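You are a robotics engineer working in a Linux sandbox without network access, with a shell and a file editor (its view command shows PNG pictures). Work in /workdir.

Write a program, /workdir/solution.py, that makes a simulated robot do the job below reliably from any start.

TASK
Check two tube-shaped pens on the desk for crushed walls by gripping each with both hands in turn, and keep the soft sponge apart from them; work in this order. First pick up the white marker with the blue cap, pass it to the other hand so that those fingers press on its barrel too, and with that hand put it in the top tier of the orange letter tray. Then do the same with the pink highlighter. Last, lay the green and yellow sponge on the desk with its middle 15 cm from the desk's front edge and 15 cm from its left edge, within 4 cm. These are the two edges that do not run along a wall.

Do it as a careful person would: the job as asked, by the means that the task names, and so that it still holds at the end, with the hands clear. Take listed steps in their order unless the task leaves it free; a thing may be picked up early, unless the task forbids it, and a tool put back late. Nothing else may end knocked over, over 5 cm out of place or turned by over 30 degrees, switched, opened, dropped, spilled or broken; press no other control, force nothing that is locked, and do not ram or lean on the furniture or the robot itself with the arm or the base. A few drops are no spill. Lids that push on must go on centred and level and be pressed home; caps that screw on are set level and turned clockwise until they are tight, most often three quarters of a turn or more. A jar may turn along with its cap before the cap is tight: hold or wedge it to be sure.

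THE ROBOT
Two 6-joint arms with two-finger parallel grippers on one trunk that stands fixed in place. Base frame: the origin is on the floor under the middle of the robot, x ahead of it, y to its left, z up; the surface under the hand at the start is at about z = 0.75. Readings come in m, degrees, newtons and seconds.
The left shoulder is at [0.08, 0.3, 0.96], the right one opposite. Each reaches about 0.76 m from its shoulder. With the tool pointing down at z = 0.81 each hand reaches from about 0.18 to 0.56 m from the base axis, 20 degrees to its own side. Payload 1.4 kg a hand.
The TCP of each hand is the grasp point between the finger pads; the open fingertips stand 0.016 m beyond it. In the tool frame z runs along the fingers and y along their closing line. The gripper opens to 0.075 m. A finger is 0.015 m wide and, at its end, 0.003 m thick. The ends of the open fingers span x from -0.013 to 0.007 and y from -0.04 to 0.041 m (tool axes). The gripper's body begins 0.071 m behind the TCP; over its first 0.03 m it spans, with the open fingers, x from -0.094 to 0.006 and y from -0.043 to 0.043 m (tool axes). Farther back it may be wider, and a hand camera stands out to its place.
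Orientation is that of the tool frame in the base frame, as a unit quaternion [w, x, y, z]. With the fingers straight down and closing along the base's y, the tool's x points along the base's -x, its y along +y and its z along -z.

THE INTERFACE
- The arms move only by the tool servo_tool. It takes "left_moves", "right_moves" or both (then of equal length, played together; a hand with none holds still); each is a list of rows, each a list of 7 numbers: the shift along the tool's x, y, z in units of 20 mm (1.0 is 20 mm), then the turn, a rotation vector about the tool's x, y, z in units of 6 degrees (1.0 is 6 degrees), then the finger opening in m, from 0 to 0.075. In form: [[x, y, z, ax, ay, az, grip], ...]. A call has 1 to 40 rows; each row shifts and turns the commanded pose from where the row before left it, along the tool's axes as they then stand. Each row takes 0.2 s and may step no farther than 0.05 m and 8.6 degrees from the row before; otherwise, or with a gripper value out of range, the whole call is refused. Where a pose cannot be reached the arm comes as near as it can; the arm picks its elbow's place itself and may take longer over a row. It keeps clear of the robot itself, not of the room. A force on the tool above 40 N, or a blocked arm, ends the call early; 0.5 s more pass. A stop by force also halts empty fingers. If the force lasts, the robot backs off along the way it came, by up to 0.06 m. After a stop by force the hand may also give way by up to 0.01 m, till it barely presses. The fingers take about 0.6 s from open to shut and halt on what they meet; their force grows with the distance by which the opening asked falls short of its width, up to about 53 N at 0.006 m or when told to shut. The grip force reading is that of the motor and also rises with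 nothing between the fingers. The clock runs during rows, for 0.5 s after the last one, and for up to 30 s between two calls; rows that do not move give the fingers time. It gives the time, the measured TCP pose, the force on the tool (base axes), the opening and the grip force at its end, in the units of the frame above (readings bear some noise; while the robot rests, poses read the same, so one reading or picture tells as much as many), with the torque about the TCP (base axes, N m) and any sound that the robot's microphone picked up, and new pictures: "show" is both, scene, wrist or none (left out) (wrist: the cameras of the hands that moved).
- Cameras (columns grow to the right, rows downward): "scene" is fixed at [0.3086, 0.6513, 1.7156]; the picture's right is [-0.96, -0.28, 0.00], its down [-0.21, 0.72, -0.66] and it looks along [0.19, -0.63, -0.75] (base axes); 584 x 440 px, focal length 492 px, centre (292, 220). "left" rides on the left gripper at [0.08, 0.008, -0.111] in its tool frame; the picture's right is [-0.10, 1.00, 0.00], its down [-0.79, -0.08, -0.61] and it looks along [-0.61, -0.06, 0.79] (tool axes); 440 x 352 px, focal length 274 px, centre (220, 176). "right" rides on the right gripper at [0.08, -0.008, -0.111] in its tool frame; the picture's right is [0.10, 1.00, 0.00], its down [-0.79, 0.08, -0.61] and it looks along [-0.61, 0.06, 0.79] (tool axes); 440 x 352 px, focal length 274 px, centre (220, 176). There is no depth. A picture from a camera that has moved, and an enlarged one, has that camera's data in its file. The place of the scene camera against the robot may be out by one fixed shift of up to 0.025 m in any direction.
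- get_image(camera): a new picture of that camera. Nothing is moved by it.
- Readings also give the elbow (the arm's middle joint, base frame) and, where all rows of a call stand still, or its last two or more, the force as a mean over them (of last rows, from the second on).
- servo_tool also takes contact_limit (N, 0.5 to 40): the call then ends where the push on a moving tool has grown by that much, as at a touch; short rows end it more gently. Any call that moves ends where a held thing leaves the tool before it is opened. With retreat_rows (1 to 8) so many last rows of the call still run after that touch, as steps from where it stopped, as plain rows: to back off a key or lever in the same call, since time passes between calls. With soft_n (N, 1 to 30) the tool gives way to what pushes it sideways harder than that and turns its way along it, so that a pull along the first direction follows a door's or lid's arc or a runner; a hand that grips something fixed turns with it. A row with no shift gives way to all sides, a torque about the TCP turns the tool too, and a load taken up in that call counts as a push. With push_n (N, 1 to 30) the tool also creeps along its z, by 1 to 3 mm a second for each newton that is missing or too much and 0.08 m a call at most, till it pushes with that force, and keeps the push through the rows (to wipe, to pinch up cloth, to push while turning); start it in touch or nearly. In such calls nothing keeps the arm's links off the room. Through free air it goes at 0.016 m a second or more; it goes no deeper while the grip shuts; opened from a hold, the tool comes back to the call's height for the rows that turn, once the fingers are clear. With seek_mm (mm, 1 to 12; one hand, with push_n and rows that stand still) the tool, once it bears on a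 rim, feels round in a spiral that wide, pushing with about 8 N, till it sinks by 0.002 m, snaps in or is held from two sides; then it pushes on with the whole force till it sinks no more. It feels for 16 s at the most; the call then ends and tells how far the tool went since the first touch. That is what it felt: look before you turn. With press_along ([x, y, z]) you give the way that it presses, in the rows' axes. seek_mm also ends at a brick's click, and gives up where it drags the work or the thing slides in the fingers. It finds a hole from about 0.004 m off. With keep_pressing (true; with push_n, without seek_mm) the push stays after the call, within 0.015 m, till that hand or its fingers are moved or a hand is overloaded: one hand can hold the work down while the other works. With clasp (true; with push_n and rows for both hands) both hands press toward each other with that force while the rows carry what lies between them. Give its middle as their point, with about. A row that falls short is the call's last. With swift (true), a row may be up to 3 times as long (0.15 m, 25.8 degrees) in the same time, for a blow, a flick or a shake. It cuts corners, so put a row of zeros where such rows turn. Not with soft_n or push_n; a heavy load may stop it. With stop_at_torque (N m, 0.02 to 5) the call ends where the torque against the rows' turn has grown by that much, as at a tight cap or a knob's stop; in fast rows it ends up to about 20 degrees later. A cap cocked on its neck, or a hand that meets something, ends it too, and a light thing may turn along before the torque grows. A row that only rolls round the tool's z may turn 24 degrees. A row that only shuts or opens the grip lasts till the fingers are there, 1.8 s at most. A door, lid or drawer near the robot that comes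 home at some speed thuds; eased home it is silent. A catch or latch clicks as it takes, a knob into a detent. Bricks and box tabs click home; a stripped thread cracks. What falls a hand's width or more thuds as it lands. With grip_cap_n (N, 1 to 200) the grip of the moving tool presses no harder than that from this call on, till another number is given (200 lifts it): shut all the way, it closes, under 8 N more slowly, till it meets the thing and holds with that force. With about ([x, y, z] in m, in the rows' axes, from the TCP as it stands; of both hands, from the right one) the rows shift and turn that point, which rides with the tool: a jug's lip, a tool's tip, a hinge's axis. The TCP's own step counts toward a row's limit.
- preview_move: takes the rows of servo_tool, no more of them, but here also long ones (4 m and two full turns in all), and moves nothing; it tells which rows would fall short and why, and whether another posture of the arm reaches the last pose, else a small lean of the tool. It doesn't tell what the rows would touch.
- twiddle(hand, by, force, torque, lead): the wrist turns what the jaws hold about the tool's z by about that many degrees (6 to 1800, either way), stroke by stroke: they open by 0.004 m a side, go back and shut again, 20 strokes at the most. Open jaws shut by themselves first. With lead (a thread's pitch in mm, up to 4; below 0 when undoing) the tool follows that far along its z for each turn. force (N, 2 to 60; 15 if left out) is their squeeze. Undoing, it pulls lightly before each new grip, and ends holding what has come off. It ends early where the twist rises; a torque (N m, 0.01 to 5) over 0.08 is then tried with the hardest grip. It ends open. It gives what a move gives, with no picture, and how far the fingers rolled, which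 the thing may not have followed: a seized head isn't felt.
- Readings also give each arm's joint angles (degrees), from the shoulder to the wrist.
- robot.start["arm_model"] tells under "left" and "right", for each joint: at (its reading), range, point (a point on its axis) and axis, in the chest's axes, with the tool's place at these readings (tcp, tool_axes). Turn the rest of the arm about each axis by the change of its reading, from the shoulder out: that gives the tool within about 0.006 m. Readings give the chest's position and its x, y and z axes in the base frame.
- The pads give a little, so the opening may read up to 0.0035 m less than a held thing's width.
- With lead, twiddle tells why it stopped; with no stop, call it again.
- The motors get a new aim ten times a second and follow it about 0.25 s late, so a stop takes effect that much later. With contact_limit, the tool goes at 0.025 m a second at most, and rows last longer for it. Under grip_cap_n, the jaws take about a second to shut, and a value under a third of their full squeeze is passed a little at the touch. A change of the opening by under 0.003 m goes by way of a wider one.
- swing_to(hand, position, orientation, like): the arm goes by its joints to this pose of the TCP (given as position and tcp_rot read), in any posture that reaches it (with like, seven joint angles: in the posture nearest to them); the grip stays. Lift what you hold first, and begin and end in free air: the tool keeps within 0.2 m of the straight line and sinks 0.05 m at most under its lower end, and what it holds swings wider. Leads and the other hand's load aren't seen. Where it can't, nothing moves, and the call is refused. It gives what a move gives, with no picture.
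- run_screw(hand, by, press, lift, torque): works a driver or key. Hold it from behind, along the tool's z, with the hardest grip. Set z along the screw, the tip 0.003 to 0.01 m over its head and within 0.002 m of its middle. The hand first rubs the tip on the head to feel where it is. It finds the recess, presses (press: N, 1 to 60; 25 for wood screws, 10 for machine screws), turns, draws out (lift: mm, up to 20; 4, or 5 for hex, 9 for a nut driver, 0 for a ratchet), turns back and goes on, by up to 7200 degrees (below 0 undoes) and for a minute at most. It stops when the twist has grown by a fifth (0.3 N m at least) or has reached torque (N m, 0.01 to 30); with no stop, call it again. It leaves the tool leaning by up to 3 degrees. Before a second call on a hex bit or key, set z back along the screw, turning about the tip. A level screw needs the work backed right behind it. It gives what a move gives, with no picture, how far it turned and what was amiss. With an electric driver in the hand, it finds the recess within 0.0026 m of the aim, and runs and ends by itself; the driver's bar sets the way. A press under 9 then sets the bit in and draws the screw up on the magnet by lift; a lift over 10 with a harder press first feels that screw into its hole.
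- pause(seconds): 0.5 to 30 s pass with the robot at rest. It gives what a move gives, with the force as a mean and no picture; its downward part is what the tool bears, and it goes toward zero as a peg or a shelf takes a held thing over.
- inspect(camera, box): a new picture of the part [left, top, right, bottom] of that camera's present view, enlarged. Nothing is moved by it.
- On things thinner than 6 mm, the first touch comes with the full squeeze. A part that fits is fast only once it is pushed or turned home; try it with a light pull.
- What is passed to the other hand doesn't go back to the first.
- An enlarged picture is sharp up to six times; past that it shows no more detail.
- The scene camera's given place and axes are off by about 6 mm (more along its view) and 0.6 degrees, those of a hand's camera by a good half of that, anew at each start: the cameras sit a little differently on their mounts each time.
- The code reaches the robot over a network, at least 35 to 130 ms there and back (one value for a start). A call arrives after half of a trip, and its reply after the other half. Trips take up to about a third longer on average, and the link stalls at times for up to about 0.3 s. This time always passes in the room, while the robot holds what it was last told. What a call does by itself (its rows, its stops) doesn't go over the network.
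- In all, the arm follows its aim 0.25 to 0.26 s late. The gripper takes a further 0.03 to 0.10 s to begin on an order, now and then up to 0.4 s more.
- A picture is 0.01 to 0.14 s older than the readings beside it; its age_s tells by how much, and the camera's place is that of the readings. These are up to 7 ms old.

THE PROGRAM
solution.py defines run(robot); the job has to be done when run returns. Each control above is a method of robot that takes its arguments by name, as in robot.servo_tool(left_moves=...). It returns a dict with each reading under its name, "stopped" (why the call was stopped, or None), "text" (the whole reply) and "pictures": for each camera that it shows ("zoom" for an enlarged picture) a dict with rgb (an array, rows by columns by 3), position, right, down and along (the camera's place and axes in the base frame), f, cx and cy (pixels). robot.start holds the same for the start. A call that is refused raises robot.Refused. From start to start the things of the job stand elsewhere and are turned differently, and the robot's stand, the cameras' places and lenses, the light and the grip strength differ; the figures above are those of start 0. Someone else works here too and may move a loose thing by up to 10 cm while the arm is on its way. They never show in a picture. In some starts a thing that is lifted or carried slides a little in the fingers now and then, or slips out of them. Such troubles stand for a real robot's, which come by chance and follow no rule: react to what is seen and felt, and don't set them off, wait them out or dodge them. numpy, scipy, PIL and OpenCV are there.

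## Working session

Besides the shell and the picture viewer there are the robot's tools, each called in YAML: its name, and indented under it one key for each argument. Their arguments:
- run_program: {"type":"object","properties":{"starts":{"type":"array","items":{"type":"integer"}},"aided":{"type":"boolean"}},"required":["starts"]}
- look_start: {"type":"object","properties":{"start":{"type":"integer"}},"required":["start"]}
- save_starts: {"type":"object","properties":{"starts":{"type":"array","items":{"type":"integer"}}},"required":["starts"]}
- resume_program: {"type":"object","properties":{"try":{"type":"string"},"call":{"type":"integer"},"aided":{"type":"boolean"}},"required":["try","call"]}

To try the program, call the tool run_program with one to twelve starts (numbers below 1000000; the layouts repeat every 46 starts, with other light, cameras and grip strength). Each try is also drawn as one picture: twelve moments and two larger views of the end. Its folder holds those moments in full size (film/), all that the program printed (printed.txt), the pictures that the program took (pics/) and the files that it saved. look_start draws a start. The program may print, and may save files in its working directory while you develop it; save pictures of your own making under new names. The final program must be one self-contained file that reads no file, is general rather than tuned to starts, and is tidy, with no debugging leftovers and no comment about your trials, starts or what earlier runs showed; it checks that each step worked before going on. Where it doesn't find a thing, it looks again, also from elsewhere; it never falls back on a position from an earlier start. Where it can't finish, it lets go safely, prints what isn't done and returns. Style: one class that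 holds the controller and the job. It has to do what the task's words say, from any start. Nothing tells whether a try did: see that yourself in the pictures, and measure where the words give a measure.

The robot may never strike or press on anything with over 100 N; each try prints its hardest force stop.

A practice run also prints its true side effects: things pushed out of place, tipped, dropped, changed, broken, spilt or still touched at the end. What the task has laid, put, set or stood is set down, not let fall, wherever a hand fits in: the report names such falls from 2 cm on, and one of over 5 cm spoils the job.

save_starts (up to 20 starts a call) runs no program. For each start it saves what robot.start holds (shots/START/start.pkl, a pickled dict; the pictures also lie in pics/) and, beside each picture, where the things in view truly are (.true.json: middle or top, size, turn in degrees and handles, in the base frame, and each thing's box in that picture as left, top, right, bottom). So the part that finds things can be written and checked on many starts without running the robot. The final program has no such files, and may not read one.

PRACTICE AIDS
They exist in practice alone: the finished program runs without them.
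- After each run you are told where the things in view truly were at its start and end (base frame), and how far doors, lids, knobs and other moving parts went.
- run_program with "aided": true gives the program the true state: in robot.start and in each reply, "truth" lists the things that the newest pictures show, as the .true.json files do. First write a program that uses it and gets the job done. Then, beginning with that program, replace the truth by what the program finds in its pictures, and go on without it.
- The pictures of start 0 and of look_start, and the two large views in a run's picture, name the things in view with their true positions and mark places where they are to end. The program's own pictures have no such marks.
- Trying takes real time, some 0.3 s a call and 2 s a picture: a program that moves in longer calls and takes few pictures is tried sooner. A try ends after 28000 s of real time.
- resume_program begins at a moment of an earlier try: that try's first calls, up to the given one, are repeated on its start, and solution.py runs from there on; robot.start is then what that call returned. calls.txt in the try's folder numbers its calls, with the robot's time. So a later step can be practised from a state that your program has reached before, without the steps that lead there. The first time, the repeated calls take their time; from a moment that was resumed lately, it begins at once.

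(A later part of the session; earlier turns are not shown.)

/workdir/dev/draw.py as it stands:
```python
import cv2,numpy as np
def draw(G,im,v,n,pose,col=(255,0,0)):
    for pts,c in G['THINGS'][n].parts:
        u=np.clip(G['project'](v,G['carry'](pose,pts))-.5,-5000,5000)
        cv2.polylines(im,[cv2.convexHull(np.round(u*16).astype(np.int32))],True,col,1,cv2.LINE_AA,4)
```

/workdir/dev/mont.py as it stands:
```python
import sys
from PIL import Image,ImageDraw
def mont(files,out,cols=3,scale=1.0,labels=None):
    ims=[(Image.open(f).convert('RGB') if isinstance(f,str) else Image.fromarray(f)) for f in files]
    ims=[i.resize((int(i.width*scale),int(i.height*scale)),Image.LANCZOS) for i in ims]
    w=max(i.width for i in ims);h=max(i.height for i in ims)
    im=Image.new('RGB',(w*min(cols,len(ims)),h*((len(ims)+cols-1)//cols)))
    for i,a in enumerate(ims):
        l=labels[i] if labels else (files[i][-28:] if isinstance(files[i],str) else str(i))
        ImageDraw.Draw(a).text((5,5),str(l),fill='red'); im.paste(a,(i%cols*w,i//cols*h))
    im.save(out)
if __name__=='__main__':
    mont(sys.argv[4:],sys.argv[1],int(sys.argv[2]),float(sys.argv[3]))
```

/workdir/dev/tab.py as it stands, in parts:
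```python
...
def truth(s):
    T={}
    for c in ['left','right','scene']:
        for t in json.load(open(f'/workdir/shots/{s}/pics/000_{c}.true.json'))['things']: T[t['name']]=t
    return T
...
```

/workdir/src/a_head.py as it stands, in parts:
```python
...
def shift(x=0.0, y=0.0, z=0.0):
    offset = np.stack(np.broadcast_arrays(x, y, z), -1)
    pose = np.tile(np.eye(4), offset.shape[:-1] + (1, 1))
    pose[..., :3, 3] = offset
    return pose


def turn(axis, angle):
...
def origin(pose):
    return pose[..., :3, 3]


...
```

```bash
cd /workdir && sed -n 330,800p src/d_job.py; cat dev/tail.py; cat dev/replay.py
```

```text
        """
        centres, radii = arm_spheres(hand, poses, width)
        low = radii < 0.007
        if self.load and self.load.hand == hand:
            rows = filling(self.load.name)
            centres = np.concatenate([centres, carry(poses @ self.load.pose, rows[:, :3])], -2)
            radii, low = np.r_[radii, rows[:, 3]], np.r_[low, [True] * len(rows)]
        obstacles = [box for name, pose in self.where.items() if name != skip
                     for box in boxes(name, pose)]
        outer = norm(centres - arm_base(hand), axis=-1) > 0.1
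        gaps = [(box_distance(carry(inv(pose), centres), half) - radii + give * bears * low)
                .min(-1, where=outer, initial=1) for pose, half, bears in obstacles + TRUNK]
        partner = "left" if hand == "right" else "right"
        others, sizes = arm_spheres(partner, self.pose(partner) if other is None else other,
                                    max(self.width(partner), RELEASE_OPENING))
        gaps.append([((cdist(own, others) - sizes).min(1) - radii).min() for own in centres])
        return np.min(gaps, 0)

    def rate(self, hand, poses, width, skip=None, lift=0.07):
        """How good tool poses are to work at, by their clearance and the room in the joints."""
        room = np.minimum(joint_room(hand, poses), joint_room(hand, shift(z=lift) @ poses))
        gap = np.zeros(len(poses))
        gap[room > 3] = self.clearance(hand, poses[room > 3], width, skip, give=0.04)
        return np.where(gap > 0.002, np.minimum(gap, 0.03) + 4e-4 * np.minimum(room, 20), -np.inf)

    def routes(self, hand, goal):
        """Ways to a pose, as lists of joint angles, the shorter ones first."""
        start = self.pose(hand)
        first, last = joints_for(hand, start), joints_for(hand, goal)
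        yield [first, last]

        def vias(pose):
            inward = np.r_[(arm_base(hand) - origin(pose))[:2], 0]
            back, up = grid([0, 0.06, 0.13, 0.2], [0, 0.05, 0.1, 0.17, 0.25])
            poses = shift(*np.outer(inward / norm(inward), back)) @ shift(z=up) @ pose
            return joints_for(hand, poses[(joint_room(hand, poses) > 0) | (back + up == 0)])

        def length(way):
            return norm(np.diff(origin(pose_for(hand, way)), axis=0), axis=1).sum()

        yield from sorted(([first, a, b, last] for a in vias(start) for b in vias(goal)), key=length)

    # Moving

    def pose(self, hand):
        return read_pose(self.reading, hand)

    def width(self, hand):
        return self.reading[hand + "_width"]

    def play(self, hand, poses):
        """Lead a hand through the poses, one row for each."""
        rows = []
        for pose in poses:
            step = to_vector(inv(self.aim[hand]) @ pose) / np.repeat([0.02, 6], 3)
            rows.append([*step.tolist(), self.opening[hand]])
            self.aim[hand] = pose
        for first in range(0, len(rows), 40):
            self.reading = self.robot.servo_tool(**{hand + "_moves": rows[first:first + 40]})
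            if self.reading["stopped"]:
                self.aim[hand] = self.pose(hand)
                raise RuntimeError(self.reading["stopped"])

    def grip(self, hand, opening):
        self.opening[hand] = opening
        self.play(hand, [self.aim[hand]] * 3)

    def line(self, hand, goal, step=0.012):
        self.play(hand, between([self.aim[hand], goal], step))

    def settle(self, hand, goal, step=0.012, tries=1):
        """Go straight to a pose, leading each joint by as much as friction holds it back."""
        wanted = joints_for(hand, goal)
        for attempt in range(tries):
            if near(self.pose(hand), goal, 0.002, 1.5):
                break
            now = joints_for(hand, self.pose(hand))
            lag, way = joints_for(hand, self.aim[hand]) - now, wanted - now
            kept = (np.abs(way) < 0.12) | ((lag * way > 0) & (attempt > 0))
            lead = np.where(kept, np.clip(lag / JOINT_LAG, -1.8, 1.8), np.sign(way))
            self.line(hand, pose_for(hand, wanted + lead * JOINT_LAG), step)

    def rise(self, hand, z):
        if z > self.pose(hand)[2, 3]:
            self.settle(hand, shift(z=z - self.pose(hand)[2, 3]) @ self.pose(hand))

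    def travel(self, hand, goal):
        """Go to a pose in free air, by a way that keeps clear of everything known."""
        width = max(self.opening[hand], self.width(hand))
        ends = np.array([self.pose(hand), goal])
        at_ends = self.clearance(hand, ends, width)
        least, path = np.inf, None
        for way in self.routes(hand, goal):
            poses = pose_for(hand, np.vstack([np.linspace(a, b, int(np.ceil(norm(b - a) / 5)) + 1)[1:]
                                              for a, b in zip(way, way[1:])]))
            need = (at_ends - 0.003 + 0.1 * cdist(origin(poses), origin(ends))).min(1)
            short = (np.minimum(need, 0.035) - self.clearance(hand, poses, width)).max()
            if short < least:
                least, path = short, poses
            if short <= 0:
                break
        if least > 0.015:
            raise RuntimeError("no free way for the arm")
        self.play(hand, between([self.aim[hand], *path], 0.04))

    def stand_aside(self, hand):
        """Park an arm where it hides least of the desk from the scene camera."""
        x, y = grid(np.arange(0.2, 0.75, 0.05), np.arange(-0.5, 0.3, 0.05))
        sights = np.linspace(np.c_[x, y, np.full(x.shape, DESK_Z)], origin(self.scene.pose), 30)

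        def hidden(swing):
            centres, radii = arm_spheres(hand, parked(hand, swing), OPEN)
            gaps = cdist(sights.reshape(-1, 3), centres[radii > 0.01]).min(1).reshape(30, -1)
            return (gaps.min(0) < 0.06).sum() + 0.05 * abs(swing - 70)

        goal = parked(hand, min((10, 40, 70, 100), key=hidden))
        if not near(self.pose(hand), goal, 0.03, 10):
            self.travel(hand, goal)


def run(robot):
    PenCheck(robot).run()


# ======== development build only: log every call for offline replay
import pickle as _pickle
class _Proxy:
    def __init__(s, robot):
        s._r = robot; s.start = robot.start; s.Refused = robot.Refused; s.log = [("start", {}, s._strip(robot.start))]
    def _strip(s, r):
        return {**r, "pictures": {c: {k: v for k, v in p.items() if k != "rgb"} for c, p in r.get("pictures", {}).items()}}
    def __getattr__(s, n):
        def f(**k):
            r = getattr(s._r, n)(**k); s.log.append((n, k, s._strip(r))); return r
        return f
_run = run
def run(robot):
    p = _Proxy(robot)
    try:
        _run(p)
    finally:
        _pickle.dump(p.log, open("log.pkl", "wb"))
"""replay.py RUN [from to] : re-run the run's own solution.py against its log, tracing; draws fits into v/fits"""
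import sys,os,time,pickle,glob,traceback; sys.path.insert(0,'/workdir/dev')
import numpy as np,cv2
from PIL import Image
from draw import draw
from mont import mont
NM={'marker':'marker pen','highlighter':'highlighter','sponge':'sponge','tray':'third letter tray'}
np.set_printoptions(precision=1,suppress=True,linewidth=200)
class End(BaseException): pass
class Fake:
    class Refused(Exception): pass
    def __init__(s,d):
        s.d=d; s.log=pickle.load(open(d+'/log.pkl','rb')); s.i=0; s.T={}; s.no=dict(zip([i for i,l in enumerate(s.log) if l[2]['pictures']],sorted({int(os.path.basename(f).split('_')[0]) for f in glob.glob(d+'/pics/*.png')}))); s.start=s.get(0); s.on=None
    def get(s,i):
        r=s.log[i][2]; r={**r,'pictures':{c:{**p,'rgb':np.array(Image.open('%s/pics/%03d_%s.png'%(s.d,s.no[i],c)).convert('RGB'))} for c,p in r['pictures'].items()}}
        for c,p in r['pictures'].items(): s.pic=p; s.cam=c
        if r['pictures']: s.T={t['name']:t for t in r.get('truth',[]) or []}
        return r
    def __getattr__(s,n):
        def f(**k):
            s.i+=1
            if s.i>=len(s.log) or s.log[s.i][0]!=n: raise End('end/diverged at %d %s'%(s.i,n))
            r=s.get(s.i)
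            if s.on: s.on(n,k,r)
            return r
        return f
def replay(d,lo=0,hi=9999,src=None,moves=True,quiet=False):
    code=open(src or d+'/solution.py').read().split('# ======== development')[0]; G={}; exec(code,G)
    R=Fake(d); fits=[]; C=G['PenCheck']; depth=[0]; ev=[]
    def say(*a):
        if lo<=R.i<=hi and not quiet: print('%3d'%R.i,*a)
    def wrapv(fn):
        f0=G[fn]
        def f(view,name,*a,**k):
            depth[0]+=1; t0=time.time(); r=f0(view,name,*a,**k); depth[0]-=1
            if depth[0]==0:
                line='  %s %s %s s%.2f v%.2f'%(fn,R.cam,name[:4],r.score,r.shown); im=R.pic['rgb'].copy(); im[view.clear<.5]//=2; e=None
                if r.pose is not None:
                    draw(G,im,view,name,r.pose); t=R.T.get(NM[name])
                    if fn!='search': line+=' d %s'%(G['to_vector'](np.linalg.inv(a[0])@r.pose)*[1e3,1e3,1e3,1,1,1]).round().astype(int)
                    else: line+=' at %s %d'%((r.pose[:3,3]*1e3).astype(int),G['heading'](r.pose))
                    if t: e=(r.pose[:3,3]-t.get('centre',t.get('top')))*1e3; line+=' err %s'%e.round().astype(int)+(' %d'%((G['heading'](r.pose)-t['yaw']-90*(name=='tray')+180)%360-180) if 'yaw' in t else '')
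                say(line); ev.append((R.i,fn,R.cam,name,r,e))
                if lo<=R.i<=hi: fits.append((R.i,im))
            return r
        G[fn]=f
    wrapv('fit');wrapv('search');wrapv('track')
    def wrapm(m):
        f0=getattr(C,m)
        def f(self,*a,**k):
            say(m,*[x for x in a if isinstance(x,(str,float))]); ev.append((R.i,m,a)); return f0(self,*a,**k)
        f.__name__=m; setattr(C,m,f)
    for m in('pick','hand_over','put_in_tray','set_down','measure_desk','lay_sponge','relay'):
        if hasattr(C,m): wrapm(m)
    job=C(R); last=[time.time()]
    def on(n,k,r):
        if R.i>hi: raise End('')
        dt=time.time()-last[0]; last[0]=time.time()
        if n=='servo_tool' and (moves or r['stopped']):
            for h in('left','right'):
                if h+'_moves' in k:
                    p=G['read_pose'](r,h); who=[f.name for f in traceback.extract_stack() if f.filename=='<string>']; who=[w for w in who if w not in('run','persist','play')][-2:]
                    say('%s %s n%d %s lag %s F%s w%.1f/%d'%('.'.join(who),h[0],len(k[h+'_moves']),(p[:3,3]*1e3).round().astype(int),((p-job.aim[h])[:3,3]*1e3).round().astype(int),np.round(r[h+'_contact_force']).astype(int),r[h+'_width']*1e3,r[h+'_gripper_force']),r['stopped'] or '','cpu %.1f'%dt if dt>1.5 else '')
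    R.on=on; G['print']=lambda *a:say('PRINT',*a)
    try: job.run()
    except End as e: say(e)
    except Exception: traceback.print_exc()
    return dict(G=G,job=job,fits=fits,R=R,ev=ev)
if __name__=='__main__':
    a=sys.argv[1:]; mv='-m' in a; a=[x for x in a if x!='-m']
    d=sorted(glob.glob('/workdir/runs/*'+a[0]))[-1]
    o=replay(d,*map(int,a[1:3]),moves=mv)
    os.makedirs('/workdir/v/fits',exist_ok=True)
    for f in glob.glob('/workdir/v/fits/*'): os.remove(f)
    for i,im in o['fits']: Image.fromarray(im).resize((440,int(440*im.shape[0]/im.shape[1]))).save('/workdir/v/fits/%03d.png'%i)
```

```bash
cd /workdir && python dev/replay.py 011_start0 15 42 -m; ls runs/011_start0 runs/011_start0/film; sed -n 20,45p runs/011_start0/calls.txt | cut -c1-200
```

```text
 15 pick.grip r n3 [ 513 -349  767] lag [ 8 -3 20] F[-3  0  7] w15.8/53  
 16 settle.line r n6 [ 511 -348  806] lag [-5 -1 -9] F[ 1 -1 -2] w15.8/52  
 17   fit right mark s0.85 v0.88 d [  3  -1 -11   0  -5   0] err [ 5  7 -9] 2
 18   track zoom mark s0.74 v0.65 d [-31 -32   0   0   0  -4] err [ 18 -35 -10] 0
 18 hand_over marker
 19 hand_over.travel r n37 [ 409 -207  857] lag [ 0 -1  3] F[-1  1  2] w15.8/53  
 20   fit right mark s0.87 v0.88 d [0 0 0 0 0 0] err [ 10   2 -12] -3
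 21 hand_over.travel l n37 [418 -95 880] lag [0 3 3] F[-8  5  1] w75.0/0  
 22   track left mark s0.80 v0.78 d [-2  3 25  0  6 -3] err [-4 -3  9] -1
 23 settle.line l n7 [ 356 -130  868] lag [ 1  1 -8] F[ 6 -4 -4] w50.0/0  
 24 settle.line l n1 [ 357 -130  871] lag [ -1   4 -10] F[-4  2 -2] w50.0/0  
 25   track left mark s0.88 v0.86 d [ 1  3  8  0 -4  2] err [-5 -7 16] -3
 26 settle.line l n5 [ 382 -175  869] lag [2 3 3] F[-5  5  1] w50.0/0  
 27   track left mark s0.87 v0.85 d [-2 -1  3  0 -3  1] err [-8 -7 17] -4
 28 settle.line l n1 [ 379 -173  866] lag [ 1 -2  7] F[0 0 2] w50.0/0  
 29 settle.line l n3 [ 380 -174  869] lag [ -4   3 -13] F[-2  2 -1] w50.0/0  
 30 hand_over.grip l n3 [ 384 -172  866] lag [  0   5 -16] F[0 0 0] w16.0/53  
 31 hand_over.grip r n3 [ 409 -205  858] lag [0 1 3] F[0 0 0] w39.7/0  
 32 hand_over.line r n6 [ 377 -232  897] lag [3 0 1] F[ 3  2 -3] w39.7/0  
 33   fit left mark s0.88 v0.90 d [ -8  -1  11   0 -11   0] err [ 0  7 18] 7
 34 stand_aside.travel r n23 [ 143 -528 1077] lag [ 1  0 -3] F[ 2  0 -2] w39.7/0  
 34 put_in_tray marker
 34 set_down tray
 35 set_down.travel l n27 [663  22 958] lag [-35 -30 -32] F[-17   3  -6] w15.6/53  
 36   fit left mark s0.89 v0.86 d [ 0  1  5  0 -2  0] err [-1 13 27] 11
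 37   track zoom mark s0.00 v0.00 d [-35 -19   0   0   0  -2] err [-33 -11  27] 9
 38   search scene tray s0.91 v0.95 at [837 160 933] 49 err [ 7 31  1] 4
 38 PRINT check_pen: no way to set the marker down
 39   fit left mark s0.88 v0.87 d [ 0  0  1  0 -1  0] err [ 0 14 28] 11
 39 put_in_tray marker
 39 set_down tray
 39 PRINT check_pen: no way to set the marker down
 40   fit left mark s0.85 v0.88 d [ 0  0  1  0 -1  0] err [ 0 15 28] 12
 40 put_in_tray marker
 40 set_down tray
 40 PRINT check_pen: no way to set the marker down
runs/011_start0:
calls.txt
film
film.png
log.pkl
pics
printed.txt
solution.py

runs/011_start0/film:
00_0s.png
01_8s.png
02_12s.png
03_12s.png
04_20s.png
05_25s.png
06_46s.png
07_51s.png
08_57s.png
09_64s.png
10_72s.png
11_72s.png
20 38.0 s get_image
21 46.2 s servo_tool
22 46.2 s get_image
23 48.7 s servo_tool
24 49.5 s servo_tool
25 49.5 s get_image
26 51.4 s servo_tool
27 51.5 s get_image
28 52.6 s servo_tool
29 53.8 s servo_tool
30 55.2 s servo_tool
31 56.5 s servo_tool
32 58.3 s servo_tool
33 58.4 s get_image
34 63.7 s servo_tool
35 70.6 s servo_tool
36 70.7 s get_image
37 70.8 s inspect
38 71.5 s get_image
39 72.0 s get_image
40 72.2 s get_imageTraceback (most recent call last):
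  File "/workdir/dev/replay.py", line 65, in replay
    try: job.run()
         ~~~~~~~^^
  File "<string>", line 620, in run
  File "<string>", line 631, in persist
  File "<string>", line 660, in check_pen
  File "/workdir/dev/replay.py", line 51, in f
    say(m,*[x for x in a if isinstance(x,(str,float))]); ev.append((R.i,m,a)); return f0(self,*a,**k)
                                                                                      ~~^^^^^^^^^^^^^
  File "<string>", line 758, in put_in_tray
  File "/workdir/dev/replay.py", line 51, in f
    say(m,*[x for x in a if isinstance(x,(str,float))]); ev.append((R.i,m,a)); return f0(self,*a,**k)
                                                                                      ~~^^^^^^^^^^^^^
  File "<string>", line 770, in set_down
  File "<string>", line 898, in choose
RuntimeError: no way to set the marker down
```

```bash
cd /workdir && python dev/mont.py v/c.png 3 1 runs/011_start0/film/08_57s.png runs/011_start0/film/09_64s.png runs/011_start0/film/10_72s.png v/fits/018.png v/fits/033.png v/fits/036.png; cat dev/mont.py; cat runs/011_start0/printed.txt | head -30
```

```text
import sys
from PIL import Image,ImageDraw
def mont(files,out,cols=3,scale=1.0,labels=None):
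    ims=[(Image.open(f).convert('RGB') if isinstance(f,str) else Image.fromarray(f)) for f in files]
    ims=[i.resize((int(i.width*scale),int(i.height*scale)),Image.LANCZOS) for i in ims]
    w=max(i.width for i in ims);h=max(i.height for i in ims)
    im=Image.new('RGB',(w*min(cols,len(ims)),h*((len(ims)+cols-1)//cols)))
    for i,a in enumerate(ims):
        l=labels[i] if labels else (files[i][-28:] if isinstance(files[i],str) else str(i))
        ImageDraw.Draw(a).text((5,5),str(l),fill='red'); im.paste(a,(i%cols*w,i//cols*h))
    im.save(out)
if __name__=='__main__':
    mont(sys.argv[4:],sys.argv[1],int(sys.argv[2]),float(sys.argv[3]))
check_pen: no way to set the marker down
check_pen: no way to set the marker down
check_pen: no way to set the marker down
Traceback (most recent call last):
  File "solution.py", line 1054, in run
    _run(p)
    ~~~~^^^
  File "solution.py", line 1036, in run
    PenCheck(robot).run()
    ~~~~~~~~~~~~~~~~~~~^^
  File "solution.py", line 620, in run
    self.persist(self.check_pen, pen)
    ~~~~~~~~~~~~^^^^^^^^^^^^^^^^^^^^^
  File "solution.py", line 631, in persist
    return step(*arguments)
  File "solution.py", line 660, in check_pen
    self.put_in_tray(pen)
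    ~~~~~~~~~~~~~~~~^^^^^
  File "solution.py", line 758, in put_in_tray
    self.set_down("tray", places, costs)
    ~~~~~~~~~~~~~^^^^^^^^^^^^^^^^^^^^^^^
  File "solution.py", line 770, in set_down
    chosen = self.choose(scores, chosen, f"set the {name} down")
  File "solution.py", line 898, in choose
    raise RuntimeError(f"no way to {purpose}")
RuntimeError: no way to set the marker down
```

View /workdir/v/c.png

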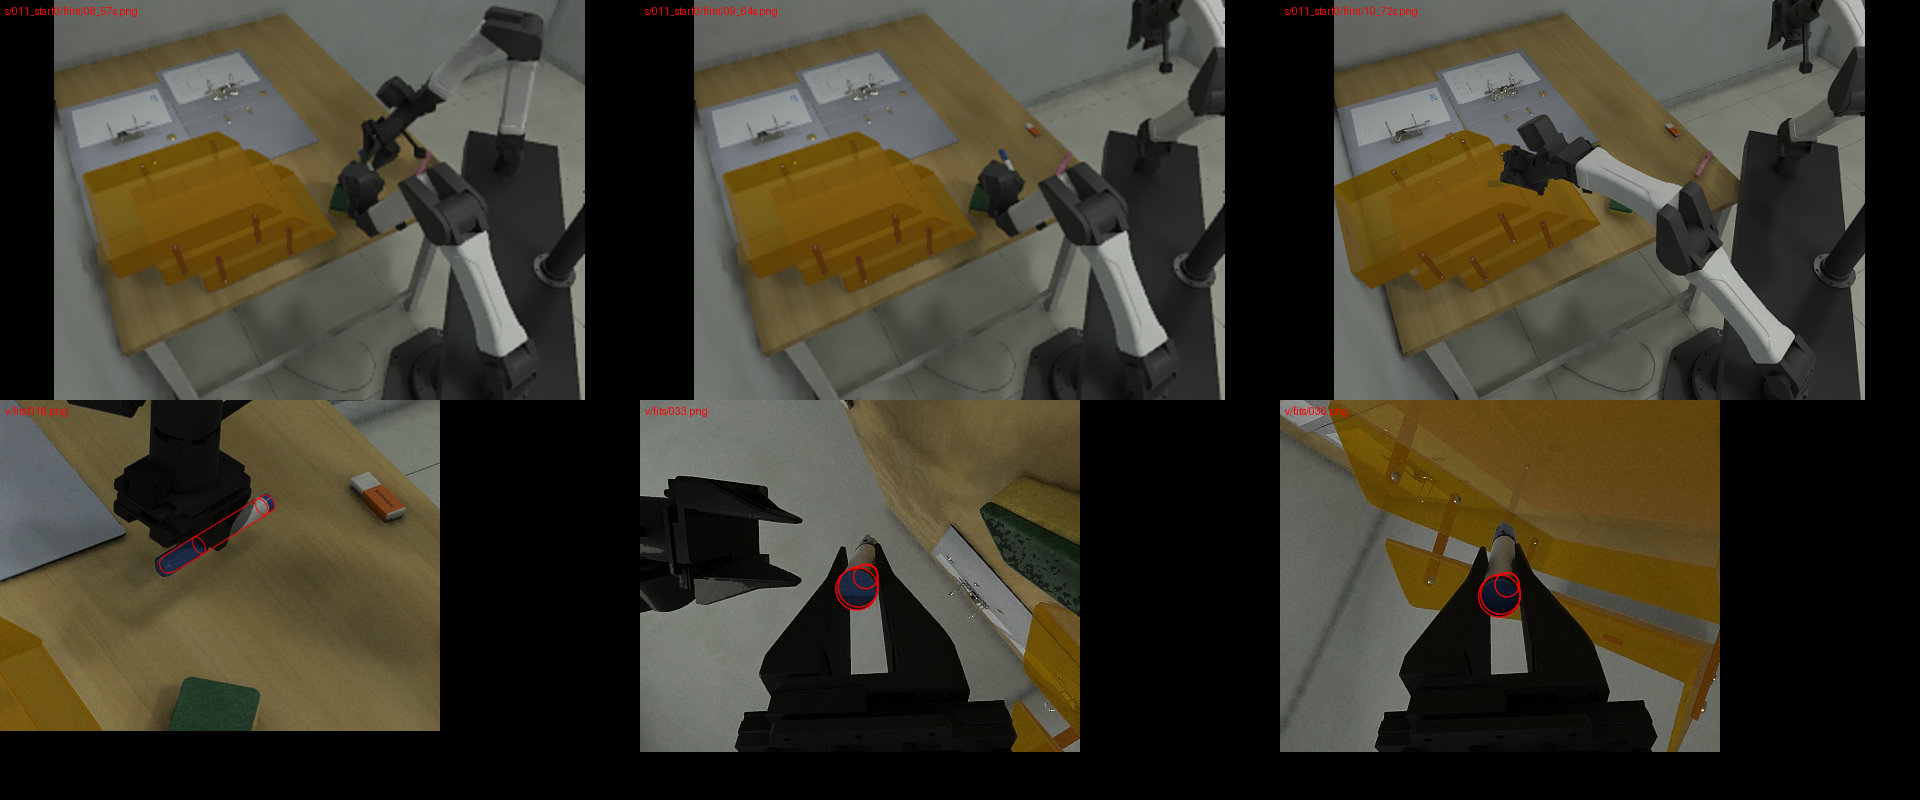

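```bash
cd /workdir && python dev/replay.py 011_start1 28 125 -m 2>&1 | grep -v "search scene\|stand_aside" | cut -c1-130; cat dev/t8.py | head -40; cat dev/base.py
```

```text
 28 settle.line l n1 [ 336 -170  836] lag [ 0 -4  5] F[0 0 2] w49.9/0  
 29 settle.line l n2 [ 336 -167  834] lag [ -3   0 -10] F[ 4 -4 -4] w49.9/0  
 30 hand_over.grip l n3 [ 339 -166  832] lag [ -1   1 -12] F[-1 -2  1] w16.1/52  
 31 hand_over.grip r n3 [ 354 -205  849] lag [ 0 -1 -2] F[ 3  0 -1] w39.6/0  
 32 hand_over.line r n6 [ 325 -217  898] lag [-2  0 -4] F[ 0  1 -3] w39.6/0  
 33   fit left mark s0.81 v0.78 d [-1  0  5  0 -2  1] err [5 0 6] 0
 34 put_in_tray marker
 34 set_down tray
 35 set_down.travel l n34 [697 162 984] lag [-4 -2  2] F[-9  2 -2] w15.8/53  cpu 3.3
 36   fit left mark s0.92 v0.90 d [-3  0 10  0 -9  0] err [-5  0 10] 0
 37   track zoom mark s0.83 v0.78 d [-2 16  0  0  0 -1] err [-11  15  10] -1
 39 set_down.travel l n8 [701 150 992] lag [-2 -3  1] F[-12   4  -3] w15.8/52  cpu 1.9
 40   fit left mark s0.92 v0.92 d [ 0  0  2  0 -1  0] err [-7  5 12] 6
 41   track zoom mark s0.84 v0.76 d [ -1  -6   0   0   0 -13] err [-4  0 12] -7
 43 settle.line l n2 [699 156 973] lag [ -2  -3 -14] F[ 1 -1  0] w15.8/53  cpu 1.8
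 44 settle.line l n8 [701 156 956] lag [ 1 -3 -2] F[ 9 -3  1] w15.8/53  
 45 set_down.grip l n3 [701 154 956] lag [ 1 -4 -2] F[0 0 1] w33.8/0  
 46 settle.line l n5 [ 701  154 1003] lag [ 0 -3 -7] F[ 6 -2  1] w33.8/0  
 50   search zoom mark s0.81 v0.95 at [724 184 943] 29 err [-13  10   1] 0
 52   search zoom high s0.89 v0.99 at [ 242 -169  758] -113 err [-17   1   0] 0
 52 pick highlighter right give
 53 pick.travel r n24 [ 241 -178  845] lag [2 0 2] F[2 0 2] w74.6/0  
 54   fit right high s0.96 v0.99 d [-12   5   5   0   1  -4] err [-8 11  6] -3
 54   search right high s0.88 v0.98 at [ 252 -156  758] -117 err [-6 14  0] -3
 55 settle.line r n4 [ 244 -170  800] lag [1 1 3] F[ 0 -1  3] w39.6/0  
 56   fit right high s0.00 v0.00 d [ -81  140  -53    0   -5 -168] err [123 113 -49] -179
 56   search right high s0.98 v0.98 at [ 275 -257  758] -110 err [-15   8  -1] -5
 57 settle.line r n3 [ 246 -170  821] lag [-1 -2 -3] F[-1  0 -3] w39.6/0  
 58 pick.travel r n11 [ 271 -266  842] lag [-1  0 -1] F[ 1  0 -2] w74.6/0  
 59   fit right high s0.96 v0.99 d [ 1 13  4  0  1  1] err [-3  3  3] -4
 59   search right high s0.91 v0.98 at [ 288 -260  758] -109 err [-2  6 -1] -4
 60 settle.line r n5 [ 282 -272  799] lag [2 0 3] F[0 0 2] w39.6/0  
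 61   fit right high s0.95 v0.98 d [4 1 1 0 1 0] err [-3  0  4] -3
 62 settle.line r n8 [ 282 -276  769] lag [ 3 -1  4] F[-1  0  8] w39.6/0  
 63   fit right high s0.91 v0.95 d [ 1  1 -2  0  1  0] err [-3 -2  2] -3
 64 pick.grip r n3 [ 280 -276  769] lag [ 2 -1  4] F[-1  1  7] w14.6/52  
 65 settle.line r n5 [ 282 -276  811] lag [-3  0 -2] F[ 1  1 -2] w14.6/53  
 66   fit right high s0.90 v0.95 d [-1  0  2  0  1  0] err [-3 -1  3] -4
 67   track zoom high s0.91 v0.72 d [ 3 -9  0  0  0  5] err [-12   0   3] 0
 67 hand_over highlighter
 68 hand_over.travel r n14 [ 418 -212  849] lag [ 1 -2  1] F[-5 -1  0] w14.6/52  
 69   fit right high s0.90 v0.95 d [0 0 0 0 0 0] err [-4  3  3] -3
 70 hand_over.travel l n40 [348 -22 913] lag [-67  76  47] F[-6  4  3] w74.9/0  
 71 hand_over.travel l n7 [414 -96 868] lag [-1  3  1] F[-3  2  3] w74.9/0  
 72   track left high s0.87 v0.81 d [ 6 11 -1  0 -3  3] err [ 2 -9 -1] 0
 73 settle.line l n7 [ 466 -134  834] lag [-2 -1  4] F[-5  3  4] w49.9/0  
 74   track left high s0.48 v0.70 d [ 3 -4  3  0  0 -4] err [ -2 -10   3] -3
 75 settle.line l n5 [ 444 -178  835] lag [0 1 7] F[-3  4  3] w49.9/0  
 76   track left high s0.67 v0.85 d [ 1 -6  3  0 -1 -4] err [-4 -8  4] -3
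 77 settle.line l n1 [ 441 -178  838] lag [-2  0  4] F[-5  4  3] w49.9/0  
 78 hand_over.grip l n3 [ 442 -178  839] lag [-1  0  5] F[-3  1  3] w14.6/53  
 79 hand_over.grip r n3 [ 418 -212  849] lag [ 1 -1  1] F[-4  0  0] w39.6/0  
 80 hand_over.line r n6 [ 417 -237  896] lag [-2 -1 -6] F[ 0  1 -2] w39.6/0  
 81   fit left high s0.62 v0.81 d [ 3 -1  0  0  1 -1] err [ -5 -10   4] -3
 82 put_in_tray highlighter
 82 set_down tray
 83 set_down.travel l n40 [ 630  162 1010] lag [-63 -69  25] F[-6  2 -2] w14.6/53  cpu 5.2
 84 set_down.travel l n12 [688 230 989] lag [-5 -2  3] F[-9  2 -2] w14.6/52  
 85   fit left high s0.64 v0.77 d [ 4  1 -3  0  4  1] err [11 11  2] 1
 86   track zoom high s0.93 v0.66 d [-10   9   0   0   0  -4] err [-2 11  2] -2
 88 settle.line l n5 [702 228 970] lag [0 0 7] F[ 4 -2  1] w14.6/53  cpu 3.3
 89 settle.line l n9 [704 227 946] lag [ 2 -1 16] F[2 0 3] w14.6/53  
 90 set_down.grip l n3 [707 226 949] lag [ 5 -2 18] F[ 4 -1  2] w33.6/0  
 91 settle.line l n7 [705 226 994] lag [ -2   0 -12] F[ 0  0 -2] w33.6/0  
 95   search zoom high s0.91 v0.98 at [735 262 942] 45 err [10 12 -1] 1
 95 measure_desk
 97 views_over.travel r n22 [ 266 -366  843] lag [ 3 -2  2] F[-1  0  2] w39.6/0  
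 99 views_over.travel r n16 [261 -69 842] lag [ 1 -2  1] F[-1 -3  0] w39.6/0  
100 lay_sponge
102   search zoom spon s0.92 v1.00 at [446  18 766] 106 err [7 5 0]
102 pick sponge right move
103 pick.travel r n35 [448  14 851] lag [ 0 -1  4] F[-7 -5  0] w74.6/0  
104   fit right spon s0.99 v0.99 d [ 1 12  9  0  1 -4] err [-5  3  9]
104   search right spon s0.91 v1.00 at [432  19 766] 102 err [-8  7  0]
105 settle.line r n3 [436  11 822] lag [ 1 -2 -5] F[ 6  5 -1] w74.6/0  
106   fit right spon s0.99 v0.99 d [0 1 1 0 0 0] err [-7  3 10]
107 settle.line r n15 [434  12 777] lag [4 1 8] F[4 3 0] w74.6/0  
108   fit right spon s0.98 v0.98 d [-2  1 -3  0 -1  0] err [-7  1  7]
109 pick.grip r n3 [433  11 777] lag [3 1 7] F[-4 -4  2] w53.5/4  
110 settle.line r n5 [433  10 818] lag [-1 -4 -8] F[-4 -3 -3] w53.3/4  
111   fit right spon s0.97 v0.94 d [ 2  0 -2  0 -3  0] err [-7  3  5]
112   track zoom spon s0.93 v0.49 d [ -5 -17   0   0   0   4] err [10  2  5]
112 set_down desk 0.0
113 set_down.travel r n32 [ 316 -200  808] lag [-1  1 -1] F[ 4  3 -1] w53.3/4  
114   fit right spon s0.97 v0.94 d [-1  0  0  0  1 -1] err [0 5 2]
115 settle.line r n3 [ 316 -202  798] lag [3 0 4] F[ 0 -1  1] w53.3/5  
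116 settle.line r n9 [ 316 -200  770] lag [ 4  2 10] F[-1 -1  8] w53.5/4  
117 set_down.grip r n3 [ 314 -203  770] lag [ 1 -1 10] F[-1 -2  9] w74.2/0  
118 settle.line r n6 [ 315 -202  818] lag [-2 -1 -3] F[ 1  0 -2] w74.4/0  
122   search zoom spon s0.92 v1.00 at [ 307 -210  766] 136 err [-9  1  0]
import sys,time,pickle; sys.path.insert(0,'/workdir/dev')
from tab import truth,load
exec(open('src/a_head.py').read()+open('src/b_robot.py').read()+open('src/c_vision.py').read())
from scipy.spatial.distance import cdist
def grasp(pitch,depth):
    a=np.radians(pitch)
    return turn('y',-pitch)@DOWN@shift(.002,0,(depth-.009*np.sin(a))/np.cos(a)-.016)
def P(t):
    if 'corners' in t:
        c=np.array(t['corners'])[:,:2]; k=max([c[1]-c[0],c[2]-c[1]],key=norm); y=np.degrees(np.arctan2(k[1],k[0]))
    else: y=t['yaw']
    return shift(*t.get('centre',t.get('top')))@turn('z',y)
for s in range(46):
    T=truth(s); line='%2d'%s
    H={'marker pen':(.0675,.009,.009),'highlighter':(.061,.009,.009),'sponge':(.045,.03,.016),'eraser':(.031,.011,.006)}
    for n in['marker pen','highlighter']:
        if n not in T: line+=' --'; continue
        p=P(T[n]); line+=' | '+n[0]
        for flip in(0,180):
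            th=np.arange(0,46,5); r=joint_room('right',p@shift(.003)@turn('z',flip)@grasp(th,.008)); ok=th[r>5]
            line+=' %s:%5s'%('PM'[flip>0],'%d-%d'%(ok.min(),ok.max()) if len(ok) else '')
        pts=carry(p,np.array([[-.01,0,0],[.003,0,0],[.016,0,0]]))
        d={m:box_distance(carry(inv(P(T[m])),pts),0,np.array(H[m])).min() for m in H if m!=n and m in T and m!='marker pen'}
        d['tray']=box_distance(carry(inv(P(T['third letter tray'])@turn('z',90)),pts),[-.15,0,-.17],np.array([.178,.128,.03])).min()
        m=min(d,key=d.get); line+=' %s %3d'%(m[0],d[m]*1e3)
    if 'sponge' in T:
      for h in SIDE:
        th,fl=grid(np.arange(0,46,5),[0,180]); r=joint_room(h,P(T['sponge'])@turn('z',fl)@grasp(th,.012)); ok=th[r>5]; line+=' | s%s %5s'%(h[0],'%d-%d'%(ok.min(),ok.max()) if len(ok) else '')
      line+=' t %3d'%(1e3*box_distance(carry(inv(P(T['third letter tray'])@turn('z',90))@P(T['sponge']),np.array([[0,.03,0],[0,-.03,0]])),[-.15,0,-.17],np.array([.178,.128,.03])).min())
    if 'desk top' in T: D=P(T['desk top']); line+=' %s %d'%(np.round(origin(inv(D)@P(T['third letter tray']))[:2],2),T['third letter tray']['yaw']-T['desk top']['yaw'])
    print(line)
import pickle
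import numpy as np
from scipy.spatial.transform import Rotation as Rot

def quat(q): return Rot.from_quat([q[1],q[2],q[3],q[0]]).as_matrix()
def rv(v): return Rot.from_rotvec(np.radians(v)).as_matrix()
DOWN=np.diag([-1.,1,-1])
def tool(yaw,pitch=0,roll=0):
    return rv([0,0,yaw])@rv([0,-pitch,0])@rv([roll,0,0])@DOWN
class B:
    def __init__(s,robot):
        s.r=robot; s.last=robot.start; s.log=[('start',{},robot.start)]
        s.cmd={h:s.pose(h) for h in('left','right')}
        s.grip={h:.075 for h in s.cmd}
        s.T={t['name']:t for t in s.things(robot.start)}
    def things(s,r):
        t=r.get('truth',[])
        return t.get('things',[]) if isinstance(t,dict) else t
    def call(s,n,**k):
        r=getattr(s.r,n)(**k); s.log.append((n,k,r))
        if 'left_position' in r or 'right_position' in r: s.last={**s.last,**r}
        for t in s.things(r): s.T[t['name']]=t
        return r
    def pose(s,h): return np.array(s.last[h+'_position']),quat(s.last[h+'_tcp_rot'])
    def move(s,step=.03,ang=7,hold=0,**k):
        goals={h:k.pop(h) for h in('left','right') if h in k}
        n=1
        for h,(p,R) in goals.items():
            p0,R0=s.cmd[h]
            n=max(n,int(np.ceil(np.linalg.norm(p-p0)/step)),int(np.ceil(np.degrees(Rot.from_matrix(R0.T@R).magnitude())/ang)))
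        for h,(p,R) in goals.items():
            p0,R0=s.cmd[h]; w=np.degrees(Rot.from_matrix(R0.T@R).as_rotvec())/n; rows=[]; Rc=R0
            for i in range(n):
                rows.append([*map(float,Rc.T@(np.array(p)-p0)/n/.02),*map(float,w/6),s.grip[h]]); Rc=Rc@rv(w)
            k[h+'_moves']=rows+[[0]*6+[s.grip[h]]]*hold; s.cmd[h]=(np.array(p,float),R)
        r=s.call('servo_tool',**k)
        for h,(p,R) in goals.items():
            q,Q=s.pose(h)
            print('%.1f'%r['clock'],h,'cmd',np.round(p,3),'err mm',np.round((q-p)*1e3,1),'deg',np.round(np.degrees(Rot.from_matrix(Q@R.T).as_rotvec()),1),'F',r[h+'_contact_force'],'w',r[h+'_width'],r[h+'_gripper_force'],r[h+'_joint angles'],r['stopped'])
        return r
    def save(s): pickle.dump(s.log,open('log.pkl','wb'))
```

```bash
cd /workdir && cat dev/tab.py | head -30; cat > dev/t11.py <<'E'
import sys; sys.path.insert(0,'/workdir/dev')
from tab import truth,load
exec(open('src/a_head.py').read()+open('src/b_robot.py').read())
out=[]
for s in range(46):
    T=truth(s)
    if s==0: print(list(T)); print(T['desk top'])
    if 'desk top' not in T: print(s,'nodesk'); continue
    d=T['desk top']; D=shift(*d.get('centre',d.get('top')))@turn('z',d['yaw']-.4)@shift(-1.207/2,-.981/2)
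    g=origin(D@shift(.15,.15))
    o={n:np.round(origin(inv(D)@shift(*t.get('centre',t.get('top'))))[:2]*100).astype(int).tolist() for n,t in T.items() if n in('eraser','sponge','marker pen','highlighter')}
    print(s,np.round(g[:2],2),o.get('eraser'),o.get('sponge'),o.get('marker pen'),o.get('highlighter'),end=' | ' if s%2==0 else '\n')
E
python dev/t11.py
```

```text
import json,pickle,glob,numpy as np
def truth(s):
    T={}
    for c in ['left','right','scene']:
        for t in json.load(open(f'/workdir/shots/{s}/pics/000_{c}.true.json'))['things']: T[t['name']]=t
    return T
def load(s): return pickle.load(open(f'/workdir/shots/{s}/start.pkl','rb'))
if __name__=='__main__':
  names=set()
  for s in range(60):
    T=truth(s); d=load(s); names|=set(T)
    def f(n):
        if n not in T: return '      --       '
        t=T[n]; c=t.get('centre',t.get('top')); return '%.3f %6.3f %4s'%(c[0],c[1],int(t.get('yaw',0)))
    p=d['pictures']['scene']
    print(s,'M',f('marker pen'),'H',f('highlighter'),'S',f('sponge')[:12],'E',f('eraser'),'T',f('third letter tray'),'D',f('desk top'),np.round(p['position'],2),int(p['f']))
  print(names)
['marker pen', 'third letter tray', 'highlighter', 'sponge', 'desk top', 'eraser', 'lower front tray link', 'upper front tray link', 'second tray tier', 'three-tier letter tray', 'lower rear tray link', 'third tray tier', 'upper rear tray link', 'voucher file cover']
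{'name': 'desk top', 'top': [0.894, -0.377, 0.75], 'size': [1.207, 0.981], 'yaw': -45.0}
0 [ 0.33 -0.29] [33, 4] [14, 34] [31, 23] [15, 5] | 1 nodesk
2 nodesk
3 [ 0.37 -0.19] [33, 5] [16, 35] [34, 26] [26, 26]
4 [ 0.37 -0.19] [33, 3] [4, 30] [25, 26] [17, 16] | 5 [ 0.33 -0.22] [33, 3] [19, 32] [24, 23] [28, 12]
6 nodesk
7 nodesk
8 nodesk
9 [ 0.33 -0.29] [30, 9] [3, 35] [20, 33] [3, 16]
10 nodesk
11 [ 0.37 -0.19] [33, 1] [4, 29] [16, 20] [6, 9]
12 [ 0.3  -0.26] [33, 2] [16, 33] [26, 30] [12, 15] | 13 [ 0.37 -0.19] [30, 9] [8, 29] [20, 21] [29, 25]
14 [ 0.33 -0.29] [28, 9] [6, 39] [26, 36] [9, 23] | 15 nodesk
16 nodesk
17 nodesk
18 [ 0.33 -0.29] [33, 4] [9, 36] [26, 34] [23, 21] | 19 [ 0.37 -0.19] [33, 3] [5, 32] [17, 26] [31, 10]
20 [ 0.37 -0.26] [33, 5] [14, 32] [28, 26] [19, 8] | 21 [ 0.37 -0.19] [33, 5] [6, 29] [19, 28] [22, 12]
22 [ 0.26 -0.29] None [9, 38] [31, 35] [13, 15] | 23 nodesk
24 nodesk
25 nodesk
26 [ 0.33 -0.29] [33, 3] [4, 35] [29, 32] [33, 15] | 27 [ 0.3  -0.26] [28, 9] [3, 35] [22, 21] [8, 17]
28 nodesk
29 [ 0.37 -0.26] [33, 3] [7, 29] [16, 20] [13, 4]
30 nodesk
31 nodesk
32 nodesk
33 [ 0.33 -0.29] [28, 9] [4, 34] [28, 32] [10, 14]
34 nodesk
35 nodesk
36 [ 0.37 -0.19] [33, 6] [14, 35] [17, 20] [29, 14] | 37 [ 0.3  -0.33] [30, 9] [9, 39] [25, 35] [8, 21]
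38 nodesk
39 nodesk
40 [ 0.37 -0.19] [33, 5] [5, 34] [24, 31] [8, 21] | 41 nodesk
42 nodesk
43 [ 0.3  -0.26] [29, 9] [12, 36] [26, 26] [16, 27]
44 nodesk
45 [ 0.33 -0.22] [29, 9] [5, 41] [7, 34] [2, 20]
```

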